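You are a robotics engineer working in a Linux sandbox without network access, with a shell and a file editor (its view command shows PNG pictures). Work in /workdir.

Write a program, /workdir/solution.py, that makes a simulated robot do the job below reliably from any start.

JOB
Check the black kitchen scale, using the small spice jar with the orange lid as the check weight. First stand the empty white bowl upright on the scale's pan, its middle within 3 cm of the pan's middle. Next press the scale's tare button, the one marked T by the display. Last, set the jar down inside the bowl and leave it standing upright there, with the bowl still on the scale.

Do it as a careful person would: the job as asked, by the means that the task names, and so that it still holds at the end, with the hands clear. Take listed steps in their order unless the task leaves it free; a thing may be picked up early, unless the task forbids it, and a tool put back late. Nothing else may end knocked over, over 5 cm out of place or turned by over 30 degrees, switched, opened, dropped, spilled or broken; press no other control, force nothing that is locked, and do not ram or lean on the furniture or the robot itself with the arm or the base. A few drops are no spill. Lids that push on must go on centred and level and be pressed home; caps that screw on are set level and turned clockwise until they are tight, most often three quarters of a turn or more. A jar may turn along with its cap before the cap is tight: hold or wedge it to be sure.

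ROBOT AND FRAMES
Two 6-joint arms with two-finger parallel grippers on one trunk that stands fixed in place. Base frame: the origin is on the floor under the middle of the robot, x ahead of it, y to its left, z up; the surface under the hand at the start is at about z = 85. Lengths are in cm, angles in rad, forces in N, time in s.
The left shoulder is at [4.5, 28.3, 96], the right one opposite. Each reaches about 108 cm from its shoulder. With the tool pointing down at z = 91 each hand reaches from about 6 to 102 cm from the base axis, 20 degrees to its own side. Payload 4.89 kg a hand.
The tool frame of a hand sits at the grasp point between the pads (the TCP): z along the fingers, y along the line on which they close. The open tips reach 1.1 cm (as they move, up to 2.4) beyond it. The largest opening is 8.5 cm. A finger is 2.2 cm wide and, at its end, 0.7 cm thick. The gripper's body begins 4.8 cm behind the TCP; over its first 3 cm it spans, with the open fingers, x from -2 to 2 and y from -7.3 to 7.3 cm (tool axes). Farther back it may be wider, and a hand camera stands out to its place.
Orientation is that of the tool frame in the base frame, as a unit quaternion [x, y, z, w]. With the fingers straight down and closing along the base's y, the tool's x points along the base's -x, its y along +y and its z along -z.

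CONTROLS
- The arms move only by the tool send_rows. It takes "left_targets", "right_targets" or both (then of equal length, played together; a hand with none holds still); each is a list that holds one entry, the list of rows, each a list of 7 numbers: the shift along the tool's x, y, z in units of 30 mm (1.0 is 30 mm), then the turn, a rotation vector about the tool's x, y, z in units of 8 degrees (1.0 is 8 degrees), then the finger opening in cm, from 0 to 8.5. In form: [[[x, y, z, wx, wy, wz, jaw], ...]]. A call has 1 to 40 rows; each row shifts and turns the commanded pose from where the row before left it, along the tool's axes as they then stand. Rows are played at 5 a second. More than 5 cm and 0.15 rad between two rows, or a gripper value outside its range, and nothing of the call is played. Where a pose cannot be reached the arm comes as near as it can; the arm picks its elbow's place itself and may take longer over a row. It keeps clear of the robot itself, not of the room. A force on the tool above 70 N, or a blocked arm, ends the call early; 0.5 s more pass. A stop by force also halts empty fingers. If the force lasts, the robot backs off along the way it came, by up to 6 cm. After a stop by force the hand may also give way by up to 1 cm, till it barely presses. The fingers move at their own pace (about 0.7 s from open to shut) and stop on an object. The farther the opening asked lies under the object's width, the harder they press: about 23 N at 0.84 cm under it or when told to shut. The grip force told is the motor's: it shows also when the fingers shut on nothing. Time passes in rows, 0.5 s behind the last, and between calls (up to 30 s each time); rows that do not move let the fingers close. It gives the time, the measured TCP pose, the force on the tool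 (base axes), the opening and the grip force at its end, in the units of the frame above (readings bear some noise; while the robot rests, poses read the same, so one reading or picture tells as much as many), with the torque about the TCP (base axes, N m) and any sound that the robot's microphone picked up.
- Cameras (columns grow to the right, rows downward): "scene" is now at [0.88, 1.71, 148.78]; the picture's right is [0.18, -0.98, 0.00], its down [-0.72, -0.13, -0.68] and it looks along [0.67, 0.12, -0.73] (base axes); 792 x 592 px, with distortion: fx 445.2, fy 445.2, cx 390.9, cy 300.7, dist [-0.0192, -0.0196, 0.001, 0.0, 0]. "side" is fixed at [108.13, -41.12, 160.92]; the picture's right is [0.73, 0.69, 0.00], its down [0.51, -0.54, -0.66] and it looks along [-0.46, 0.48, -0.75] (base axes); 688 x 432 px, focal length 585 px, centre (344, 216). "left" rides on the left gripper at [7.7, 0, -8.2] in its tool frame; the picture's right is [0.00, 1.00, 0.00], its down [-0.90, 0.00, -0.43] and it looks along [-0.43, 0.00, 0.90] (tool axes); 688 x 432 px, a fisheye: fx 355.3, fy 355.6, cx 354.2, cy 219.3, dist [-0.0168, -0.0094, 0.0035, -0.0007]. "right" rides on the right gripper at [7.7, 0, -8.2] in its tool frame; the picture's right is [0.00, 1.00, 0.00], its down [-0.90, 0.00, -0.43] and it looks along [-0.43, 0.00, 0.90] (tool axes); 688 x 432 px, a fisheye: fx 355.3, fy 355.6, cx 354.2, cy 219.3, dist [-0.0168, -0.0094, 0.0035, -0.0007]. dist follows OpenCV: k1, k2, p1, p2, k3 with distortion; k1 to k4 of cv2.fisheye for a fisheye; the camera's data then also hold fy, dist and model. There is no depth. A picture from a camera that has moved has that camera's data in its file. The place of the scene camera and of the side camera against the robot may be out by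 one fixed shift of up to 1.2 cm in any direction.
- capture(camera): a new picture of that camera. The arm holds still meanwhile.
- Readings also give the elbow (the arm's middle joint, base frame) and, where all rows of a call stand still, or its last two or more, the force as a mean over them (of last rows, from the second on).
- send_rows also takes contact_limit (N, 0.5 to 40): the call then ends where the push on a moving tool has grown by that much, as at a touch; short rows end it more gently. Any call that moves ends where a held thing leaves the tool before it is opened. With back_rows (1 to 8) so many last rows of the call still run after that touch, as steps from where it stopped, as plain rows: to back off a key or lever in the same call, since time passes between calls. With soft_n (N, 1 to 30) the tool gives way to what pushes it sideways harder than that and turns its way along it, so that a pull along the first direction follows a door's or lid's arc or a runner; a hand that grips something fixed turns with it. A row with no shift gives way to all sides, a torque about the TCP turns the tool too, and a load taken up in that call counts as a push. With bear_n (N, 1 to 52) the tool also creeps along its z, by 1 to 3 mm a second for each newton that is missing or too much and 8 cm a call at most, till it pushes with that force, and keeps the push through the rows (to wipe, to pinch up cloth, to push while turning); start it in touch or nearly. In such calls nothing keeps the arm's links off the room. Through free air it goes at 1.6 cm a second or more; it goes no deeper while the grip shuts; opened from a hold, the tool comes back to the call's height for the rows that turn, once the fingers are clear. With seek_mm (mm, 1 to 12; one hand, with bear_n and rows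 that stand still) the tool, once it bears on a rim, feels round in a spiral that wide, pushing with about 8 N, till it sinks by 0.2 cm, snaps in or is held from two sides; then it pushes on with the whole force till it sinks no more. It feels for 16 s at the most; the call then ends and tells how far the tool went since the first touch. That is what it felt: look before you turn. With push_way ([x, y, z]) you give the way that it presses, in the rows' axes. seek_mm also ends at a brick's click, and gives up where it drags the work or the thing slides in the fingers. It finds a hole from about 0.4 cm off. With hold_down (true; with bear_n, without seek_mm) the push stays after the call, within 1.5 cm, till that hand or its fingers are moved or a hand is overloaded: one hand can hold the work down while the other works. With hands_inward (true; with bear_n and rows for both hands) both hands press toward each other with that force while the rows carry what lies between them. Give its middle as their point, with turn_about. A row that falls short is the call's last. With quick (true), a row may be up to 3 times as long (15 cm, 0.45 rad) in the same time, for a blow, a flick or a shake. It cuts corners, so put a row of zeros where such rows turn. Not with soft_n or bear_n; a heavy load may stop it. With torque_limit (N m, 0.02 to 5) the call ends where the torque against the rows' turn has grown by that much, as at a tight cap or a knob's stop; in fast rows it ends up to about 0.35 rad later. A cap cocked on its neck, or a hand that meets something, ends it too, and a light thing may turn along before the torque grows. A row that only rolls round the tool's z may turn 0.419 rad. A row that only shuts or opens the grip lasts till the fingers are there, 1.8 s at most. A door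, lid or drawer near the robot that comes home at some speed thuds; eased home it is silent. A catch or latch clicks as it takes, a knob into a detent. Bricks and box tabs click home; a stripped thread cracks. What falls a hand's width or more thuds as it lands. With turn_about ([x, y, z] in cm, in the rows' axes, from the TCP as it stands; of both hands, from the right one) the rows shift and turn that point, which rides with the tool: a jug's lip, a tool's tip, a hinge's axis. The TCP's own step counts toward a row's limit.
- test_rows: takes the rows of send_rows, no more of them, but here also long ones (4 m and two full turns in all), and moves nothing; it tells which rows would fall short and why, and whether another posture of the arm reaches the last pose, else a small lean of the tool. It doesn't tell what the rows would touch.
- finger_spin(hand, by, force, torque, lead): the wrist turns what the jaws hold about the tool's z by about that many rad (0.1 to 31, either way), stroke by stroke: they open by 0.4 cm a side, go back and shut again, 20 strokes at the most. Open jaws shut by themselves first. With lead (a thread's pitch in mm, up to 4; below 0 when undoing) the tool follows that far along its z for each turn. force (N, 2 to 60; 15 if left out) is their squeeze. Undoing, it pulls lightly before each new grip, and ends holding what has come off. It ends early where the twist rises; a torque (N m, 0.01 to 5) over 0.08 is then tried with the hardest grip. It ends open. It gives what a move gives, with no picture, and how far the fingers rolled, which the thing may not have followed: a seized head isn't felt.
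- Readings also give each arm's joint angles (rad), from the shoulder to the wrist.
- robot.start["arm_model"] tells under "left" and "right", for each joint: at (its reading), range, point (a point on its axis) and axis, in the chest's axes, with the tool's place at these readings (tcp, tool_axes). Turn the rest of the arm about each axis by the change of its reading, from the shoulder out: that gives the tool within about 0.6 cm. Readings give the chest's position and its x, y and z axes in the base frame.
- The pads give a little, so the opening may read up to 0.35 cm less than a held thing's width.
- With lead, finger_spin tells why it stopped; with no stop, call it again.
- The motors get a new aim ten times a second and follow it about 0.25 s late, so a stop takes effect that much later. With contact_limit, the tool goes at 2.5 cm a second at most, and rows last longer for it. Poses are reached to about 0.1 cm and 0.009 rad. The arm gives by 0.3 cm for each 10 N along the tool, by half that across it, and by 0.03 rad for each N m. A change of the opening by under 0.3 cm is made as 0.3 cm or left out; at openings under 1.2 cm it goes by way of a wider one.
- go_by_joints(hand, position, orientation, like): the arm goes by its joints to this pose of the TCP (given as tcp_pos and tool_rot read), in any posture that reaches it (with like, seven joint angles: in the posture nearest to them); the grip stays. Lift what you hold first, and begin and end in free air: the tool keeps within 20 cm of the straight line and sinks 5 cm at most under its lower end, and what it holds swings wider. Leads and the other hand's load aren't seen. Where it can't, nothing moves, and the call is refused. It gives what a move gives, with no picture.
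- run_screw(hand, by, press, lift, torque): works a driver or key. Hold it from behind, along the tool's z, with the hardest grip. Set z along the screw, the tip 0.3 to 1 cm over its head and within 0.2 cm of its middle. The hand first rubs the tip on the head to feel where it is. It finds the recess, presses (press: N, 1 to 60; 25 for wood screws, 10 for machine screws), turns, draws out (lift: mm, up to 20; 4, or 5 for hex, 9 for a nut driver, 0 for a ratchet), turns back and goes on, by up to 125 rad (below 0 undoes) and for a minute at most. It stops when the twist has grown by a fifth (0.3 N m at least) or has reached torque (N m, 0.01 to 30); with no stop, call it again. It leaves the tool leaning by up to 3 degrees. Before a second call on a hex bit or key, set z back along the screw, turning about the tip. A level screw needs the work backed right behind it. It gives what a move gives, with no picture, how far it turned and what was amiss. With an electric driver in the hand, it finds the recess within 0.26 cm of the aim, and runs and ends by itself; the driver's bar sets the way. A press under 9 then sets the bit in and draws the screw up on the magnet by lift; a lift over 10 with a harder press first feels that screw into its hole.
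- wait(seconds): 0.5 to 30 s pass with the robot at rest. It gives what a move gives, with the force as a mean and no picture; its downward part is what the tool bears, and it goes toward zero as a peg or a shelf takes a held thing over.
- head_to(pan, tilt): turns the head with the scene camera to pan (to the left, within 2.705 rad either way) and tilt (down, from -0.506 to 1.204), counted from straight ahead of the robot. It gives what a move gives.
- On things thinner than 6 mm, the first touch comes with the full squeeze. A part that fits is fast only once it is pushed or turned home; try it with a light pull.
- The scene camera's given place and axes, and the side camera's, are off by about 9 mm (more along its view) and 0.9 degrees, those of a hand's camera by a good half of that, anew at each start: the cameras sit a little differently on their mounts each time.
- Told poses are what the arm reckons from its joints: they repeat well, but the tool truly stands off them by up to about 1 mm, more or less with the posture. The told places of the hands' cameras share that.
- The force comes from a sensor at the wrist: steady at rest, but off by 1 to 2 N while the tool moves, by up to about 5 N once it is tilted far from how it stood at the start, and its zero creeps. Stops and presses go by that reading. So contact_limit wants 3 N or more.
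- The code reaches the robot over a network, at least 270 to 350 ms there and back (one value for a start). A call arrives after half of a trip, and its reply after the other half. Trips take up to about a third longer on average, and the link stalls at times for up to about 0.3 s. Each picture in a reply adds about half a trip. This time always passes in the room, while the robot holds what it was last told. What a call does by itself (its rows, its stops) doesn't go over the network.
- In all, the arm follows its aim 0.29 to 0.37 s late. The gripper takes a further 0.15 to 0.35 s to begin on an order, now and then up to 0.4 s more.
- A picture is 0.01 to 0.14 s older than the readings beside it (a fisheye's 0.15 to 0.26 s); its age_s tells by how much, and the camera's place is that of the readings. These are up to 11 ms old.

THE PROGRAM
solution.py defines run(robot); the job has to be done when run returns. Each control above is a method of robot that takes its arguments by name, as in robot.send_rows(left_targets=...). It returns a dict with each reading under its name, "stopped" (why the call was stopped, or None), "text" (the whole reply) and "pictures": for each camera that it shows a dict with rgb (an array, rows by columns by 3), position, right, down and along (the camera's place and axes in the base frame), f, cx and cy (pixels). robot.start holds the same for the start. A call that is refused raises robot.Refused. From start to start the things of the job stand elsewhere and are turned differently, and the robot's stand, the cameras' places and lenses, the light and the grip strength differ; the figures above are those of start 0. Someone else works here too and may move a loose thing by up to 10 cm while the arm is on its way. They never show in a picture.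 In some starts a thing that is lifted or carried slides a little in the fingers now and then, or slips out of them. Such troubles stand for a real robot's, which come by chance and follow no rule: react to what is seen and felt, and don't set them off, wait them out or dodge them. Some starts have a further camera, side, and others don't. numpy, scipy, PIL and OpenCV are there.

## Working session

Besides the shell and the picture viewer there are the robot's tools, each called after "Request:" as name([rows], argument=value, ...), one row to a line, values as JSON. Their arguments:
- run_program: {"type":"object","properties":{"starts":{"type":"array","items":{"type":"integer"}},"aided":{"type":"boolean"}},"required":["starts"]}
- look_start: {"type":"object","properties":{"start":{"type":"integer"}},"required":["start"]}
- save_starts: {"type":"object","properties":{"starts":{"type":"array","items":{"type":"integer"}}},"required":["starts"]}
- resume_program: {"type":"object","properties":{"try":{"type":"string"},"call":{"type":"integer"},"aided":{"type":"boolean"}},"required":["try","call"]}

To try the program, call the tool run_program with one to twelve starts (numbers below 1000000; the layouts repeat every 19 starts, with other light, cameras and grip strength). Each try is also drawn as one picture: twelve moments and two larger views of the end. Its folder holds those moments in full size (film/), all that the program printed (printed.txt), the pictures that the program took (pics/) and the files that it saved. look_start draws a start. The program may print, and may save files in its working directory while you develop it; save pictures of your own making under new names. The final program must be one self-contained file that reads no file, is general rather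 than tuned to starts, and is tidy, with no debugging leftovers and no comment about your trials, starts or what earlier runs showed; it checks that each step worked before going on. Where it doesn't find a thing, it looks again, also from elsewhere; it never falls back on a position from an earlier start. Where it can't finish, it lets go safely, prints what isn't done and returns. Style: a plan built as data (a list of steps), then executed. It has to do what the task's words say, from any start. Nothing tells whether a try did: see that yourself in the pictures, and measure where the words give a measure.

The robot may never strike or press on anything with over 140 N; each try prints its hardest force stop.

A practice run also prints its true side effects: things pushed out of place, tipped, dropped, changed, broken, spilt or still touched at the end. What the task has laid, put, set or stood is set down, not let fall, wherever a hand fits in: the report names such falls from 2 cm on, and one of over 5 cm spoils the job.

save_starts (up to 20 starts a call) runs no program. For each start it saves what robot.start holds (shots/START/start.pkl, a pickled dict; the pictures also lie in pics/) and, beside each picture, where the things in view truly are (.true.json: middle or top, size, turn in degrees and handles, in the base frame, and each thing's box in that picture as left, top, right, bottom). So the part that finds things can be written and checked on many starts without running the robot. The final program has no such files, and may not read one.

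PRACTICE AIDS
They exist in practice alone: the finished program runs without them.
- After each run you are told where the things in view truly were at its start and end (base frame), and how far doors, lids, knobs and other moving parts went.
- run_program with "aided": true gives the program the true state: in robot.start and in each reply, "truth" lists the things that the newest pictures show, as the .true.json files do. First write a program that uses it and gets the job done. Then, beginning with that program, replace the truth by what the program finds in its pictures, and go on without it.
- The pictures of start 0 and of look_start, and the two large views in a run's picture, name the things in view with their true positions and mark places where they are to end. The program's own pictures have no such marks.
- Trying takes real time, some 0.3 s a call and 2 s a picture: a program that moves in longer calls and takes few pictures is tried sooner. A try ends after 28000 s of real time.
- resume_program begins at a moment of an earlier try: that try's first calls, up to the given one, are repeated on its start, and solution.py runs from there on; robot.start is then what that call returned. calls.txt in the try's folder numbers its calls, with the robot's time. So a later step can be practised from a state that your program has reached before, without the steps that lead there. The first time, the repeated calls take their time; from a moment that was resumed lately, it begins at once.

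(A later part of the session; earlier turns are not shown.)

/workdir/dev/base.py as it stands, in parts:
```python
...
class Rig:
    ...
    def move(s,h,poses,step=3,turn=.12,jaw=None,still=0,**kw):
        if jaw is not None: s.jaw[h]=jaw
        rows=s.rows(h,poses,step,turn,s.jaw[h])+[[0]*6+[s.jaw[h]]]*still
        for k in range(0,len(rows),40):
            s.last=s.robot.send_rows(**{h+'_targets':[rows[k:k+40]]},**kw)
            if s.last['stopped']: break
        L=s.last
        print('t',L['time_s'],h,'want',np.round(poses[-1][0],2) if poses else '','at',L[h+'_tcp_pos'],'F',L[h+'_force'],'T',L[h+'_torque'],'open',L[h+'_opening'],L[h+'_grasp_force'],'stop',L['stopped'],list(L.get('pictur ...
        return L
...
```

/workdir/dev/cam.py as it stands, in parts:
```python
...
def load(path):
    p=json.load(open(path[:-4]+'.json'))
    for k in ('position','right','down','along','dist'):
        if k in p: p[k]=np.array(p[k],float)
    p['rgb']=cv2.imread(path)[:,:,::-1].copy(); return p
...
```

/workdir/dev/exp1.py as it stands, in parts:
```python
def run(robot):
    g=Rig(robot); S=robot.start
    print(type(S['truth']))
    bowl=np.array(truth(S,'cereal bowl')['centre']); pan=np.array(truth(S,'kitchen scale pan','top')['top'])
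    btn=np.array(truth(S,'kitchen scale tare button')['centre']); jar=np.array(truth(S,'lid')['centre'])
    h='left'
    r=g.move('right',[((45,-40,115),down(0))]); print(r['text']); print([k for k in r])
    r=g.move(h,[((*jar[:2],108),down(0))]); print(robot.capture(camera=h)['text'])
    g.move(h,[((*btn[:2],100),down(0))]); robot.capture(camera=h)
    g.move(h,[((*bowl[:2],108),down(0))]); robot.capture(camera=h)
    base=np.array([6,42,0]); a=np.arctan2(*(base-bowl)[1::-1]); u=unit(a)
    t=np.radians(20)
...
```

```bash
cd /workdir/dev; cat > p0_head.py <<'E'
"""Check the kitchen scale: bowl onto the pan, press tare, spice jar into the bowl.

Lengths are in cm, angles in rad, forces in N; places are in the robot's base frame.
"""
from collections import namedtuple

import cv2
import numpy as np
from scipy.optimize import least_squares
from scipy.spatial.transform import Rotation

TOP_Z = 85.0
UP = np.array([0.0, 0.0, 1.0])

# The scale, in its own frame: x along the display, y from the display towards the back.
SCALE_HALF, SCALE_CORNER, SCALE_HEIGHT = (8.5, 11.0), 1.9, 1.8
PAN, BUTTON, DISPLAY, DISPLAY_HALF = (0.0, 1.8), (5.5, -8.6), (0.0, -8.6), (3.05, 1.24)
PAN_Z = TOP_Z + SCALE_HEIGHT
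BUTTON_Z = PAN_Z + 0.3

BOWL_RADIUS, BOWL_HEIGHT, BOWL_WALL_LEAN = 7.4, 6.8, 0.35
BOWL_FLOOR_RADIUS, BOWL_FLOOR_HEIGHT = 3.55, 0.8
JAR_RADIUS, JAR_HEIGHT, LID_RADIUS, LID_HEIGHT = 2.15, 10.3, 1.95, 1.8
LID_MIDDLE = JAR_HEIGHT - LID_HEIGHT / 2
FRUIT_RADIUS, FRUIT_HEIGHT = 3.9, 6.8

Found = namedtuple("Found", "pose score")


def heading(angle):
    return np.array([np.cos(angle), np.sin(angle)])


def bearing(vector):
    return float(np.arctan2(vector[1], vector[0]))


def wrap(angle):
    return (angle + np.pi) % (2 * np.pi) - np.pi


def turned(points, angle):
    c, s = np.cos(angle), np.sin(angle)
    return np.asarray(points, float) @ np.array([[c, s], [-s, c]])


def on_scale(scale, points):
    """Points of the scale's frame in the base frame; scale is (x, y, yaw)."""
    return turned(points, scale[2]) + scale[:2]


def at_height(points, z):
    points = np.asarray(points, float)
    return np.concatenate([points, np.broadcast_to(z, points.shape[:-1])[..., None]], -1)


def distance(a, b):
    """The distance between two places, seen from above."""
    return float(np.hypot(a[0] - b[0], a[1] - b[1]))

E
cat > p1_vision.py <<'E'

# ---------------------------------------------------------------- seeing

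class View:
    """A picture with its camera; mount is the camera's own error (shift, rotation vector)."""

    def __init__(self, picture, mount=np.zeros(6)):
        self.picture = picture
        told = np.column_stack([picture["right"], picture["down"], picture["along"]])
        self.position = np.asarray(picture["position"], float) + told @ mount[:3]
        self.axes = told @ Rotation.from_rotvec(mount[3:]).as_matrix()

    def project(self, points):
        """The pixels of points, and which of them lie within the picture."""
        camera = self.picture
        x, y, z = np.moveaxis((points - self.position) @ self.axes, -1, 0)
        k = camera.get("dist")
        k = np.zeros(5) if k is None else np.append(k, np.zeros(5))
        off_axis = np.arctan2(np.hypot(x, y), z)
        if camera.get("model") == "fisheye":
            t = off_axis ** 2
            gain = off_axis * (1 + t * (k[0] + t * (k[1] + t * (k[2] + t * k[3]))))
            gain /= np.hypot(x, y) + 1e-9
            x, y = x * gain, y * gain
        else:
            x, y = x / np.maximum(z, 1e-3), y / np.maximum(z, 1e-3)
            t = np.minimum(x * x + y * y, 4.0)
            gain = 1 + t * (k[0] + t * (k[1] + t * k[4]))
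            x, y = (x * gain + 2 * k[2] * x * y + k[3] * (t + 2 * x * x),
                    y * gain + 2 * k[3] * x * y + k[2] * (t + 2 * y * y))
        u = camera["f"] * x + camera["cx"]
        v = (camera.get("fy") or camera["f"]) * y + camera["cy"]
        rows, columns = camera["rgb"].shape[:2]
        inside = (off_axis < 1.0) & (u > 1) & (u < columns - 2) & (v > 1) & (v < rows - 2)
        return np.stack([u, v], -1), inside

    def sample(self, points):
        """The colours at a two-dimensional array of points, and which of them are in view."""
        pixels, inside = self.project(points)
        pixels = np.clip(pixels, -10, 5000).astype(np.float32)
        colours = cv2.remap(self.picture["rgb"].astype(np.float32), pixels[..., 0], pixels[..., 1],
                            cv2.INTER_LINEAR, borderMode=cv2.BORDER_REPLICATE)
        return colours, inside

    def plan_view(self, centre, reach, z, cell):
        """The level plane at height z seen from above: its places, colours and what is in view."""
        places = square(reach, cell) + np.asarray(centre[:2])
        return (places, *self.sample(at_height(places, z)))

    def slant(self, point):
        """How far the line of sight to a point runs sideways for each cm that it sinks."""
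        return (point[:2] - self.position[:2]) / (self.position[2] - point[2])


def square(reach, cell):
    steps = np.arange(-int(reach / cell), int(reach / cell) + 1) * cell
    return np.stack(np.meshgrid(steps, steps), -1)


def brightness(colours):
    return np.log(colours.mean(-1) + 12.0)


def gradients(colours, inside, blur):
    light = cv2.GaussianBlur(brightness(colours), (0, 0), blur)
    inside = cv2.erode(inside.astype(np.uint8), np.ones((3, 3), np.uint8))
    return [cv2.Sobel(light, cv2.CV_32F, *way, scale=1 / 8) * inside for way in ((1, 0), (0, 1))]


def correlate(image, kernel):
    return cv2.filter2D(image.astype(np.float32), -1, kernel.astype(np.float32),
                        borderType=cv2.BORDER_CONSTANT)


def peak(scores, places, centre, reach):
    scores = np.where(np.linalg.norm(places - centre[:2], axis=-1) <= reach, scores, -1.0)
    best = np.unravel_index(np.argmax(scores), scores.shape)
    return Found(places[best], float(scores[best]))


def scale_outline():
    """Points on the scale's edge and on its display's, with normals from dark to light."""
    points, normals = [], []
    for quarter in range(4):
        normal = np.round(heading(quarter * np.pi / 2))
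        along = turned(normal, np.pi / 2)
        for half, corner, middle, sign in ((SCALE_HALF, SCALE_CORNER, (0, 0), 1),
                                           (DISPLAY_HALF, 0.3, DISPLAY, -1)):
            length = abs(along @ half) - corner
            for s in np.linspace(-length, length, int(length * (3 if sign > 0 else 6))):
                points.append(middle + normal * half + along * s)
                normals.append(sign * normal)
    return np.array(points), np.array(normals)


OUTLINE, OUTLINE_NORMALS = scale_outline()
ON_DISPLAY = np.all(np.abs(OUTLINE - DISPLAY) < np.add(DISPLAY_HALF, 0.1), axis=1)


def search_scale(view, centre, reach):
    """The place and turn where a dark slab with a light display fits the picture best."""
    cell, margin = 0.6, 14.4
    places, colours, inside = view.plan_view(centre, reach + margin, PAN_Z, cell)
    dx, dy = gradients(colours, inside, 1.0)
    strength = np.hypot(dx, dy) + 0.06
    middle = int(round(margin / cell))
    best = Found(None, -1.0)
    for yaw in np.radians(np.arange(-180, 180, 5)):
        kernel = np.zeros((2 * middle + 1, 2 * middle + 1, 2))
        column, row = np.round(turned(OUTLINE, yaw) / cell).astype(int).T + middle
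        np.add.at(kernel, (row, column), turned(OUTLINE_NORMALS, yaw) / len(OUTLINE))
        scores = correlate(dx / strength, kernel[..., 0]) + correlate(dy / strength, kernel[..., 1])
        place, score = peak(scores, places, centre, reach)
        if score > best.score:
            best = Found(np.append(place, yaw), score)
    return best


def trace(view, points, normals, z, width):
    """Along each normal: where the picture brightens most steeply, and by how much per cm."""
    steps = np.linspace(-width, width, 41)
    spacing = steps[1] - steps[0]
    lines = points[:, None] + normals[:, None] * steps[:, None]
    sideways = turned(normals, np.pi / 2)[:, None]
    samples = [view.sample(at_height(lines + sideways * s, z)) for s in (-0.15, 0.0, 0.15)]
    light = np.mean([colours.mean(-1) for colours, _ in samples], 0)
    light = cv2.GaussianBlur(light, (0, 1), max(0.06 / spacing, 0.7))
    rise = np.gradient(light, spacing, axis=1) / (light.mean(1, keepdims=True) + 12.0)
    best = np.argmax(rise, 1)
    each = np.arange(len(points))
    usable = samples[1][1].all(1) & (best > 1) & (best < len(steps) - 2)
    return lines[each, best], np.where(usable, rise[each, best], 0.0)


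def scale_edges(view, scale, width):
    """The outline points that show as clear edges, and the lines of sight to these edges."""
    points, normals = on_scale(scale, OUTLINE), turned(OUTLINE_NORMALS, scale[2])
    edges, rise = trace(view, points, normals, PAN_Z, width)
    side_shows = np.sum((view.position[:2] - points) * normals, 1) > 1.5
    keep = (rise > 0.8) & (ON_DISPLAY | ~side_shows)
    return keep, (at_height(edges[keep], PAN_Z) - view.position) @ view.axes


def edge_misfit(view, scale, keep, rays):
    rays = rays @ view.axes.T
    seen = view.position + rays * ((PAN_Z - view.position[2]) / rays[:, 2:])
    off = seen[:, :2] - on_scale(scale, OUTLINE[keep])
    return np.sum(off * turned(OUTLINE_NORMALS[keep], scale[2]), 1)


def fit_scale(view, scale):
    """Refines the scale's pose on its edges; the score is the share of them that fits."""
    for width in (1.2, 0.6):
        keep, rays = scale_edges(view, scale, width)
        if keep.sum() < 25:
            return Found(scale, 0.0)
        fit = least_squares(lambda pose: edge_misfit(view, pose, keep, rays), scale,
                            loss="cauchy", f_scale=width / 4)
        scale = fit.x
    return Found(scale, float(np.sum(np.abs(fit.fun) < 0.3) / len(OUTLINE)))


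def fit_mount(pictures, scales):
    """A hand camera's own error, from pictures of the scale taken with the hand turned."""
    mount, scale = np.zeros(6), scales[-1]
    spread = np.array([0.4, 0.4, 0.4, 0.007, 0.007, 0.007])
    for width in (0.7, 0.4):
        edges = [scale_edges(View(picture, mount), pose, width)
                 for picture, pose in zip(pictures, scales)]

        def misfit(x):
            parts = [edge_misfit(View(picture, x[3:] * spread), x[:3], *found) / 0.1
                     for picture, found in zip(pictures, edges)]
            return np.concatenate(parts + [x[3:]])

        fit = least_squares(misfit, np.append(scale, mount / spread), loss="soft_l1")
        scale, mount = fit.x[:3], fit.x[3:] * spread
        scales = [scale] * len(pictures)
    return mount, scale, float(np.median(np.abs(fit.fun)) * 0.1)


def ring_scores(view, centre, reach, z, radius, cell):
    """For each middle: how well the picture's lines follow a level ring around it."""
    places, colours, inside = view.plan_view(centre, reach + radius + 1, z, cell)
    dx, dy = gradients(colours, inside, 0.7)
    xx, yy, xy = (cv2.GaussianBlur(v, (0, 0), 0.7) for v in (dx * dx, dy * dy, dx * dy))
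    strength = xx + yy + 0.012 ** 2
    offsets = square(radius + 1, cell)
    ring = np.exp(-0.5 * ((np.linalg.norm(offsets, axis=-1) - radius) / (0.7 * cell)) ** 2)
    ring /= ring.sum()
    twice = 2 * np.arctan2(offsets[..., 1], offsets[..., 0])
    scores = correlate((xx - yy) / strength, ring * np.cos(twice))
    return scores + correlate(2 * xy / strength, ring * np.sin(twice)), places


def search_bowl(view, centre, reach, base_z):
    """The best place for the rim of a bowl that stands upright at height base_z."""
    cell = 0.3 if reach > 15 else 0.2
    scores, places = ring_scores(view, centre, reach, base_z + BOWL_HEIGHT, BOWL_RADIUS - 0.15, cell)
    return peak(scores, places, centre, reach)


def fit_bowl(view, middle, base_z):
    """Refines the rim's middle; gives (x, y, radius) and the share of the rim that fits."""
    outward = heading(np.linspace(0, 2 * np.pi, 90, endpoint=False)).T
    rim = np.append(middle, BOWL_RADIUS)
    for width in (0.8, 0.4):
        edges, rise = trace(view, rim[:2] + outward * rim[2], -outward, base_z + BOWL_HEIGHT, width)
        edges = edges[rise > 0.12]
        if len(edges) < 15:
            return Found(rim, 0.0)
        fit = least_squares(lambda x: np.append(np.linalg.norm(edges - x[:2], axis=1) - x[2],
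                                                x[2] - BOWL_RADIUS),
                            rim, loss="cauchy", f_scale=width / 4)
        rim = fit.x
    return Found(rim, float(np.sum(np.abs(fit.fun[:-1]) < 0.15) / len(outward)))


def hue_and_saturation(view, colours):
    """Hue in degrees about red, and saturation, with the picture's colour cast taken out."""
    pixels = view.picture["rgb"][::4, ::4].reshape(-1, 3).astype(np.float32)
    light = pixels.mean(1)
    white = np.median(pixels[light >= np.percentile(light, 75)], 0)
    hsv = cv2.cvtColor((colours * (white.mean() / white) / 255).astype(np.float32), cv2.COLOR_RGB2HSV)
    return (hsv[..., 0] + 180) % 360 - 180, hsv[..., 1] * (hsv[..., 2] > 0.12)


def spot_scores(mask, radius, cell):
    """High where a spot of this radius is marked and its surroundings are not."""
    out = np.linalg.norm(square(radius * 2, cell), axis=-1) / radius
    spot, around = out < 0.95, (out > 1.45) & (out < 2.0)
    return correlate(mask, spot / spot.sum() - around / around.sum())


def search_lid(view, centre, reach, z):
    """The middle of the orange lid, taken to lie at height z; the score tells how well it fits."""
    cell = 0.3 if reach > 15 else 0.1
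    places, colours, inside = view.plan_view(centre, reach + 5, z, cell)
    hue, saturation = hue_and_saturation(view, colours)
    orange = inside & (hue > 21) & (hue < 46)
    place, score = peak(spot_scores(orange * np.clip((saturation - 0.15) / 0.5, 0, 1), LID_RADIUS, cell),
                        places, centre, reach)
    mask = orange & (saturation > 0.33) & (np.linalg.norm(places - place, axis=-1) < 4.5)
    mask = cv2.morphologyEx(mask.astype(np.uint8), cv2.MORPH_OPEN, np.ones((2, 2), np.uint8), anchor=(0, 0))
    count, labels, stats, _ = cv2.connectedComponentsWithStats(mask)
    if count < 2:
        return Found(place, 0.0)
    blob = places[labels == 1 + np.argmax(stats[1:, cv2.CC_STAT_AREA])]
    moments = cv2.moments(cv2.convexHull(blob.astype(np.float32)))
    if moments["m00"] < 1:
        return Found(place, 0.0)
    place = np.array([moments["m10"], moments["m01"]]) / moments["m00"]
    slant = np.linalg.norm(view.slant(at_height(place, z)))
    size = moments["m00"] / (np.pi * LID_RADIUS ** 2 + 2 * LID_RADIUS * LID_HEIGHT * slant)
    return Found(np.append(place, size), score)


def search_fruit(view, centre, reach):
    """A red fruit on the top: nothing to handle, only to keep clear of."""
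    cell = 0.4
    places, colours, inside = view.plan_view(centre, reach + 8, TOP_Z + FRUIT_HEIGHT / 2, cell)
    hue, saturation = hue_and_saturation(view, colours)
    red = inside * (saturation > 0.4) * np.where(np.abs(hue) < 21, 1.0, 0.5 * (np.abs(hue) < 60))
    return peak(spot_scores(red, FRUIT_RADIUS, cell), places, centre, reach)

E
cat > tv.py <<'E'
import pickle,json,glob,sys,time
exec(open('p0_head.py').read()+open('p1_vision.py').read())
def tr(s):
    T={}
    for f in glob.glob(f'../shots/{s}/pics/*.true.json'):
        for o in json.load(open(f))['things']:
            if 'centre' in o: T[o['name']]=o
    return T
for s in range(int(sys.argv[1]),int(sys.argv[2])):
    d=pickle.load(open(f'../shots/{s}/start.pkl','rb')); T=tr(s)
    sc=T['kitchen scale']['centre']; out=[[],[],[],[]]; t0=time.time()
    for c in ('scene','left','right','side'):
        if c not in d['pictures']: continue
        v=View(d['pictures'][c])
        f=search_scale(v,np.array([60.,0]),80); g=fit_scale(v,f.pose)
        e=distance(g.pose,sc); ey=np.degrees(abs(wrap(g.pose[2]-np.radians(T['kitchen scale']['yaw']))))
        out[0].append('%.2f/%.2f:%s'%(f.score,g.score,'%.1f'%e if e<4 and ey<10 else 'XXX'))
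        f=search_bowl(v,np.array(sc[:2]),42,85); g=fit_bowl(v,f.pose,85); e=distance(g.pose,T['cereal bowl']['centre'])
        out[1].append('%.2f/%.2f:%s'%(f.score,g.score,'%.1f'%e if e<4 else 'XXX'))
        f=search_lid(v,np.array(sc[:2]),45,94.4); e=distance(f.pose,T['lid']['centre'])
        out[2].append('%.2f/%.1f:%s'%(f.score,f.pose[2] if len(f.pose)>2 else 0,'%.1f'%e if e<4 else 'XXX'))
        f=search_fruit(v,np.array(sc[:2]),45); e=distance(f.pose,T['apple']['centre'])
        out[3].append('%.2f:%s'%(f.score,'%.1f'%e if e<4 else 'XXX'))
    print('%2d'%s,' | '.join(' '.join(o).replace('0.','.') for o in out),'%.0fs'%(time.time()-t0))
E
python3 tv.py 0 38
```

```text
 0 .71/.51:2.1 .69/.70:.3 .74/.72:.9 .82/.66:1.5 | .83/.74:3.3 .50/.22:XXX .50/.29:XXX .94/.98:.9 | .98/.9:.9 .94/.8:.2 .85/.6:.8 .94/1.0:2.3 | .91:1.6 .86:.5 .21:XXX .77:1.5 3s
 1 .73/.51:2.3 .55/.51:.6 .78/.63:1.0 .83/.66:.9 | .86/.63:1.4 .83/.81:.4 .60/.77:.9 .90/.96:.8 | .98/.9:1.8 .76/.6:XXX .90/.9:1.7 .88/1.1:1.6 | .91:3.0 .89:.7 .88:3.6 .77:.7 3s
 2 .73/.58:2.2 .55/.46:XXX .50/.45:.8 .43/.58:.8 | .87/.91:2.3 .56/.62:.5 .71/.64:1.4 .71/.82:1.1 | 1.00/.9:2.0 .99/.9:.6 .34/.4:XXX .92/.9:.7 | .90:2.6 .75:.4 .00:XXX .22:XXX 3s
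 3 .76/.66:1.1 .65/.67:.3 .63/.60:.5 .83/.66:1.4 | .91/.62:1.3 .85/.59:.4 .88/.72:.4 .88/.94:1.1 | .95/1.0:.7 .96/.8:.4 .83/1.0:1.0 .82/1.1:2.4 | .89:.9 .78:.1 .89:1.7 .80:1.3 3s
 4 .62/.48:XXX .59/.66:.8 .48/.49:.7 .80/.80:.3 | .79/.44:XXX .57/.29:XXX .67/.58:.7 .89/.96:.2 | .81/1.1:XXX .97/1.0:.9 .77/.9:1.3 .90/1.0:.5 | .81:XXX .78:.6 .53:1.9 .74:.1 3s
 5 .76/.60:1.8 .65/.55:.8 .75/.46:2.4 .81/.66:.8 | .87/.89:2.2 .55/.23:XXX .50/.30:XXX .90/.99:.6 | .98/.9:2.1 .80/.8:XXX .94/1.0:1.7 .96/.9:1.2 | .94:2.2 .86:.9 .37:XXX .74:1.1 3s
 6 .63/.48:3.6 .52/.27:XXX .70/.72:.7 .84/.65:1.4 | .82/.84:XXX .86/.98:2.9 .88/.97:.6 .92/1.00:1.0 | .99/.9:1.9 .95/.8:.7 .94/1.0:1.1 .84/1.2:2.0 | .93:2.3 .74:.4 .93:1.2 .79:1.3 3s
 7 .73/.66:.7 .67/.57:.4 .66/.53:1.5 .82/.80:1.4 | .84/.89:1.6 .54/.21:XXX .88/.96:1.7 .94/1.00:1.1 | .96/1.0:.6 .98/.8:.6 .96/.9:2.4 .93/1.1:1.7 | .93:.6 .81:.4 .83:2.8 .75:1.5 3s
 8 .74/.56:2.5 .65/.57:1.2 .57/.60:.4 .83/.79:.7 | .85/.90:3.1 .94/.97:1.3 .85/.96:.7 .93/.98:.4 | .95/1.0:1.6 1.00/.9:.6 .27/.3:XXX .96/1.1:.7 | .90:1.7 .91:.5 .84:2.0 .74:.9 3s
 9 .74/.51:1.7 .62/.69:.8 .81/.51:1.2 .82/.66:2.5 | .85/.87:2.6 .54/.12:XXX .51/.13:XXX .88/.98:1.9 | .93/1.0:1.2 .74/.9:XXX .27/.9:XXX .82/1.1:3.4 | .94:1.9 .86:.6 .01:XXX .75:2.4 3s
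10 .65/.54:3.1 .38/.32:XXX .79/.57:.9 .82/.80:1.0 | .79/.69:XXX .74/.60:3.0 .66/.81:.9 .94/1.00:.7 | .90/1.1:2.3 .99/1.0:1.1 .57/.3:3.4 .98/.9:1.4 | .94:1.7 .84:.4 .23:XXX .76:1.1 3s
11 .68/.65:1.3 .50/.34:XXX .68/.74:.4 .82/.66:1.6 | .90/.98:1.7 .49/.72:1.5 .88/.98:.7 .92/.96:1.6 | .94/1.0:1.4 .95/.8:1.1 .84/1.0:.2 .98/.9:2.1 | .92:.7 .79:1.1 .63:.8 .71:1.8 3s
12 .65/.56:2.9 .73/.72:1.4 .44/.33:XXX .82/.66:.8 | .87/.74:3.0 .83/.88:1.4 .53/.20:XXX .91/.96:.8 | .96/1.0:2.3 .79/.7:XXX .96/.6:XXX 1.00/.9:1.2 | .93:2.3 .87:1.3 .24:XXX .88:.9 3s
13 .71/.51:XXX .66/.63:.6 .66/.55:.6 .81/.66:1.2 | .77/.57:XXX .52/.14:XXX .88/.82:1.3 .87/.99:1.3 | .96/.9:3.2 .85/.8:.7 1.00/.9:.6 .94/.9:1.1 | .93:XXX .85:1.0 .90:2.4 .79:1.3 3s
14 .44/.19:XXX .52/.54:XXX .47/.45:.2 .81/.62:1.7 | .90/.93:1.6 .84/.92:1.5 .59/.53:.3 .83/1.00:2.1 | .74/.6:1.2 .99/.9:1.1 .69/.3:2.3 .89/1.0:1.2 | .45:XXX .71:.4 .30:XXX .80:1.3 3s
15 .74/.65:1.4 .63/.69:.7 .63/.45:1.2 .80/.69:.1 | .67/.79:1.9 .82/.80:.3 .88/.97:1.0 .91/.97:.4 | .98/.9:1.2 .98/.9:.8 .94/.9:2.0 1.00/.9:.4 | .93:1.2 .82:1.0 .78:3.4 .72:.4 3s
16 .71/.65:1.1 .76/.78:.3 .50/.46:1.4 .84/.66:.7 | .91/.70:1.5 .89/.94:.2 .50/.59:1.4 .89/.99:.4 | .65/.5:1.8 .99/.9:.3 .35/.2:XXX .98/1.0:1.0 | .15:XXX .82:.0 .07:XXX .77:.9 3s
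17 .68/.54:.6 .53/.30:.5 .50/.46:.4 .81/.66:1.3 | .93/.56:.4 .91/.42:1.0 .73/.82:.2 .87/.94:.9 | .98/1.0:.4 .74/.8:.5 1.00/.9:.5 .99/.9:.8 | .84:.7 .64:1.6 .85:2.2 .85:.4 3s
18 .71/.65:2.9 .65/.53:.5 .59/.46:.3 .70/.63:1.5 | .86/1.00:3.3 .53/.22:XXX .85/.97:.4 .88/.98:1.3 | .89/1.1:2.8 .89/.9:1.0 .74/.5:XXX .89/1.0:1.2 | .94:2.3 .89:.6 .87:1.8 .79:.1 3s
19 .73/.66:1.5 .53/.30:.6 .79/.66:1.2 .76/.66:.6 | .89/.92:2.0 .49/.28:XXX .49/.16:XXX .87/.99:.7 | .99/.9:.4 .87/.8:.6 .31/1.0:XXX .88/1.0:.2 | .91:1.2 .87:.1 .12:XXX .76:1.4 3s
20 .75/.48:1.7 .66/.71:.1 .74/.73:.3 .70/.68:1.0 | .88/.56:1.6 .55/.62:.2 .61/.71:.3 .92/.99:.6 | .97/.9:1.2 .75/.6:XXX .82/.5:1.7 .89/1.1:.8 | .93:1.5 .89:.2 .65:3.5 .75:1.0 3s
21 .73/.63:.8 .56/.76:.5 .39/.30:XXX .47/.75:1.8 | .88/.96:.7 .86/.90:.7 .45/.36:2.3 .84/.97:2.3 | .99/.9:.6 .99/.9:1.0 .30/1.0:XXX .69/1.3:XXX | .80:.9 .70:.4 .09:XXX .69:1.3 3s
22 .68/.51:3.4 .66/.69:.1 .51/.54:.4 .82/.66:1.2 | .87/.66:2.8 .84/.56:.5 .76/.48:.0 .81/.90:1.1 | .89/1.0:2.2 .98/.9:.4 .49/.2:XXX .76/1.2:1.9 | .87:2.7 .83:.4 .86:1.5 .82:.9 3s
23 .68/.60:2.5 .52/.41:1.1 .47/.51:1.1 .82/.60:1.1 | .89/.66:2.1 .52/.18:XXX .61/.73:.9 .87/1.00:.5 | .79/.5:XXX .95/.9:1.1 .82/.6:2.9 .98/1.0:1.0 | .88:1.8 .66:1.5 .44:2.5 .77:1.1 3s
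24 .76/.65:1.6 .42/.53:.9 .55/.57:.2 .82/.79:.8 | .85/.74:1.4 .50/.21:XXX .47/.49:.3 .95/.97:.5 | .96/.9:1.2 .92/.9:1.8 .98/.9:.3 .94/1.0:1.0 | .95:1.6 .81:1.1 .87:1.8 .70:.9 3s
25 .66/.51:1.9 .53/.75:.8 .81/.51:.7 .83/.79:.5 | .86/.93:2.9 .93/.96:.6 .62/.83:.5 .93/.99:.3 | .99/1.0:.5 .81/1.0:XXX .26/.8:XXX .85/1.2:.7 | .91:.7 .72:.5 .02:XXX .73:.9 3s
26 .73/.66:.6 .49/.47:2.3 .80/.48:1.5 .80/.80:.1 | .85/.90:1.5 .60/.48:3.3 .53/.32:XXX .94/1.00:.2 | .96/1.0:.3 .76/1.1:XXX .26/1.0:XXX .75/1.1:.5 | .93:.9 .76:.9 .17:XXX .71:1.1 3s
27 .75/.51:1.2 .71/.69:.6 .71/.57:1.1 .84/.66:.7 | .87/.92:1.6 .80/.78:.8 .85/1.00:1.1 .92/1.00:.8 | .96/1.0:.9 .99/.9:1.0 .65/.4:XXX .88/1.1:1.0 | .91:1.4 .87:.9 .92:2.8 .77:.6 3s
28 .74/.51:2.2 .62/.78:.9 .73/.55:1.5 .82/.72:.8 | .85/.86:3.2 .53/.16:XXX .45/.30:XXX .93/.99:.2 | .95/1.0:1.4 .76/1.0:XXX .29/1.6:XXX .83/1.1:1.8 | .94:2.4 .69:.8 .06:XXX .71:1.0 4s
29 .64/.61:XXX .50/.28:XXX .61/.43:.4 .82/.74:.4 | .82/.87:XXX .92/.99:.3 .49/.79:.4 .79/.81:.4 | .86/1.2:XXX .82/.9:.7 .25/.5:XXX 1.00/1.0:.8 | .93:3.5 .74:.8 .04:XXX .73:.7 3s
30 .72/.66:1.8 .46/.67:.9 .73/.73:.7 .83/.69:2.6 | .89/.92:2.0 .42/.56:1.2 .87/.97:1.1 .93/1.00:2.0 | .93/1.1:1.7 .99/1.0:1.3 .90/1.0:.4 .98/1.0:2.8 | .90:1.2 .81:.9 .75:.3 .75:3.2 3s
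31 .39/.22:XXX .57/.30:XXX .37/.15:XXX .83/.66:1.0 | .77/.87:XXX .56/.00:XXX .36/.36:XXX .90/1.00:.5 | .88/.8:3.5 .97/.8:.1 .31/.8:XXX 1.00/1.0:1.5 | .28:XXX .70:.6 .01:XXX .87:.9 3s
32 .77/.66:.3 .67/.71:.2 .51/.55:.5 .82/.66:.9 | .92/.77:.5 .46/.26:XXX .43/.22:XXX .92/.97:.7 | .98/.8:.8 .93/.9:.5 .97/1.0:.3 1.00/.9:.7 | .93:.2 .83:.6 .56:3.9 .77:1.0 3s
33 .63/.57:1.3 .69/.75:.6 .38/.24:XXX .84/.80:1.4 | .90/.89:1.3 .56/.60:.3 .38/.18:XXX .92/.90:1.1 | .96/1.0:1.0 .91/.9:.9 .27/.9:XXX .99/.9:1.9 | .28:XXX .84:.6 .07:XXX .74:1.6 3s
34 .73/.66:1.2 .51/.65:.7 .73/.79:.7 .82/.80:.6 | .90/.90:1.5 .92/.84:1.1 .79/.84:.7 .93/1.00:.5 | .98/.9:1.5 .85/.8:.7 .98/.7:1.0 .95/1.0:.4 | .92:1.8 .81:.4 .95:.7 .76:1.0 3s
35 .75/.53:1.0 .65/.76:.5 .42/.37:1.4 .83/.66:.1 | .87/.73:1.5 .66/.72:.2 .55/.53:2.2 .91/.91:.3 | .99/.9:.5 .99/.9:.6 .30/.8:XXX .94/1.0:.8 | .40:XXX .81:.4 .01:XXX .85:.4 3s
36 .67/.48:3.7 .63/.53:1.4 .49/.28:1.7 .81/.51:1.7 | .85/.71:3.4 .80/.56:1.6 .71/.73:1.6 .82/.97:1.2 | .91/1.2:2.5 .86/.6:1.5 .99/.8:2.0 .80/1.0:2.0 | .89:2.1 .87:1.1 .89:3.0 .76:1.0 3s
37 .74/.46:1.5 .65/.48:2.5 .41/.26:.6 .77/.78:1.6 | .85/.99:1.8 .47/.18:XXX .47/.61:.9 .93/1.00:1.1 | .91/1.0:1.2 .90/1.0:2.7 .18/.1:XXX .98/.9:2.0 | .93:1.4 .91:1.1 .02:XXX .73:1.5 3s
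```

```bash
cd /workdir/dev; cat > t.py <<'E'
import pickle
exec(open('p0_head.py').read()+open('p1_vision.py').read())
g=[]
for s,sc in ((0,(78,10.1,-np.pi/4)),(6,(68.6,-4.9,-np.pi/4)),(12,(53,60.8,0))):
  for c,z in (('side',85),):
    d=pickle.load(open(f'../shots/{s}/start.pkl','rb')); v=View(d['pictures'][c]); sc=np.array(sc)
    for z in (85,91):
        P=on_scale(sc,square(55,.25)[::-1]); col,ins=v.sample(at_height(P,z)); im=(col*ins[...,None])[:,:,::-1].astype(np.uint8).copy()
        for k in range(0,441,40): im[k,::4]=(0,0,255); im[::4,k]=(0,0,255)
        g.append(im)
cv2.imwrite('a.png',np.vstack([np.hstack(g[0::2]),np.hstack(g[1::2])]))
E
python3 t.py
```

```text
(no output)
```

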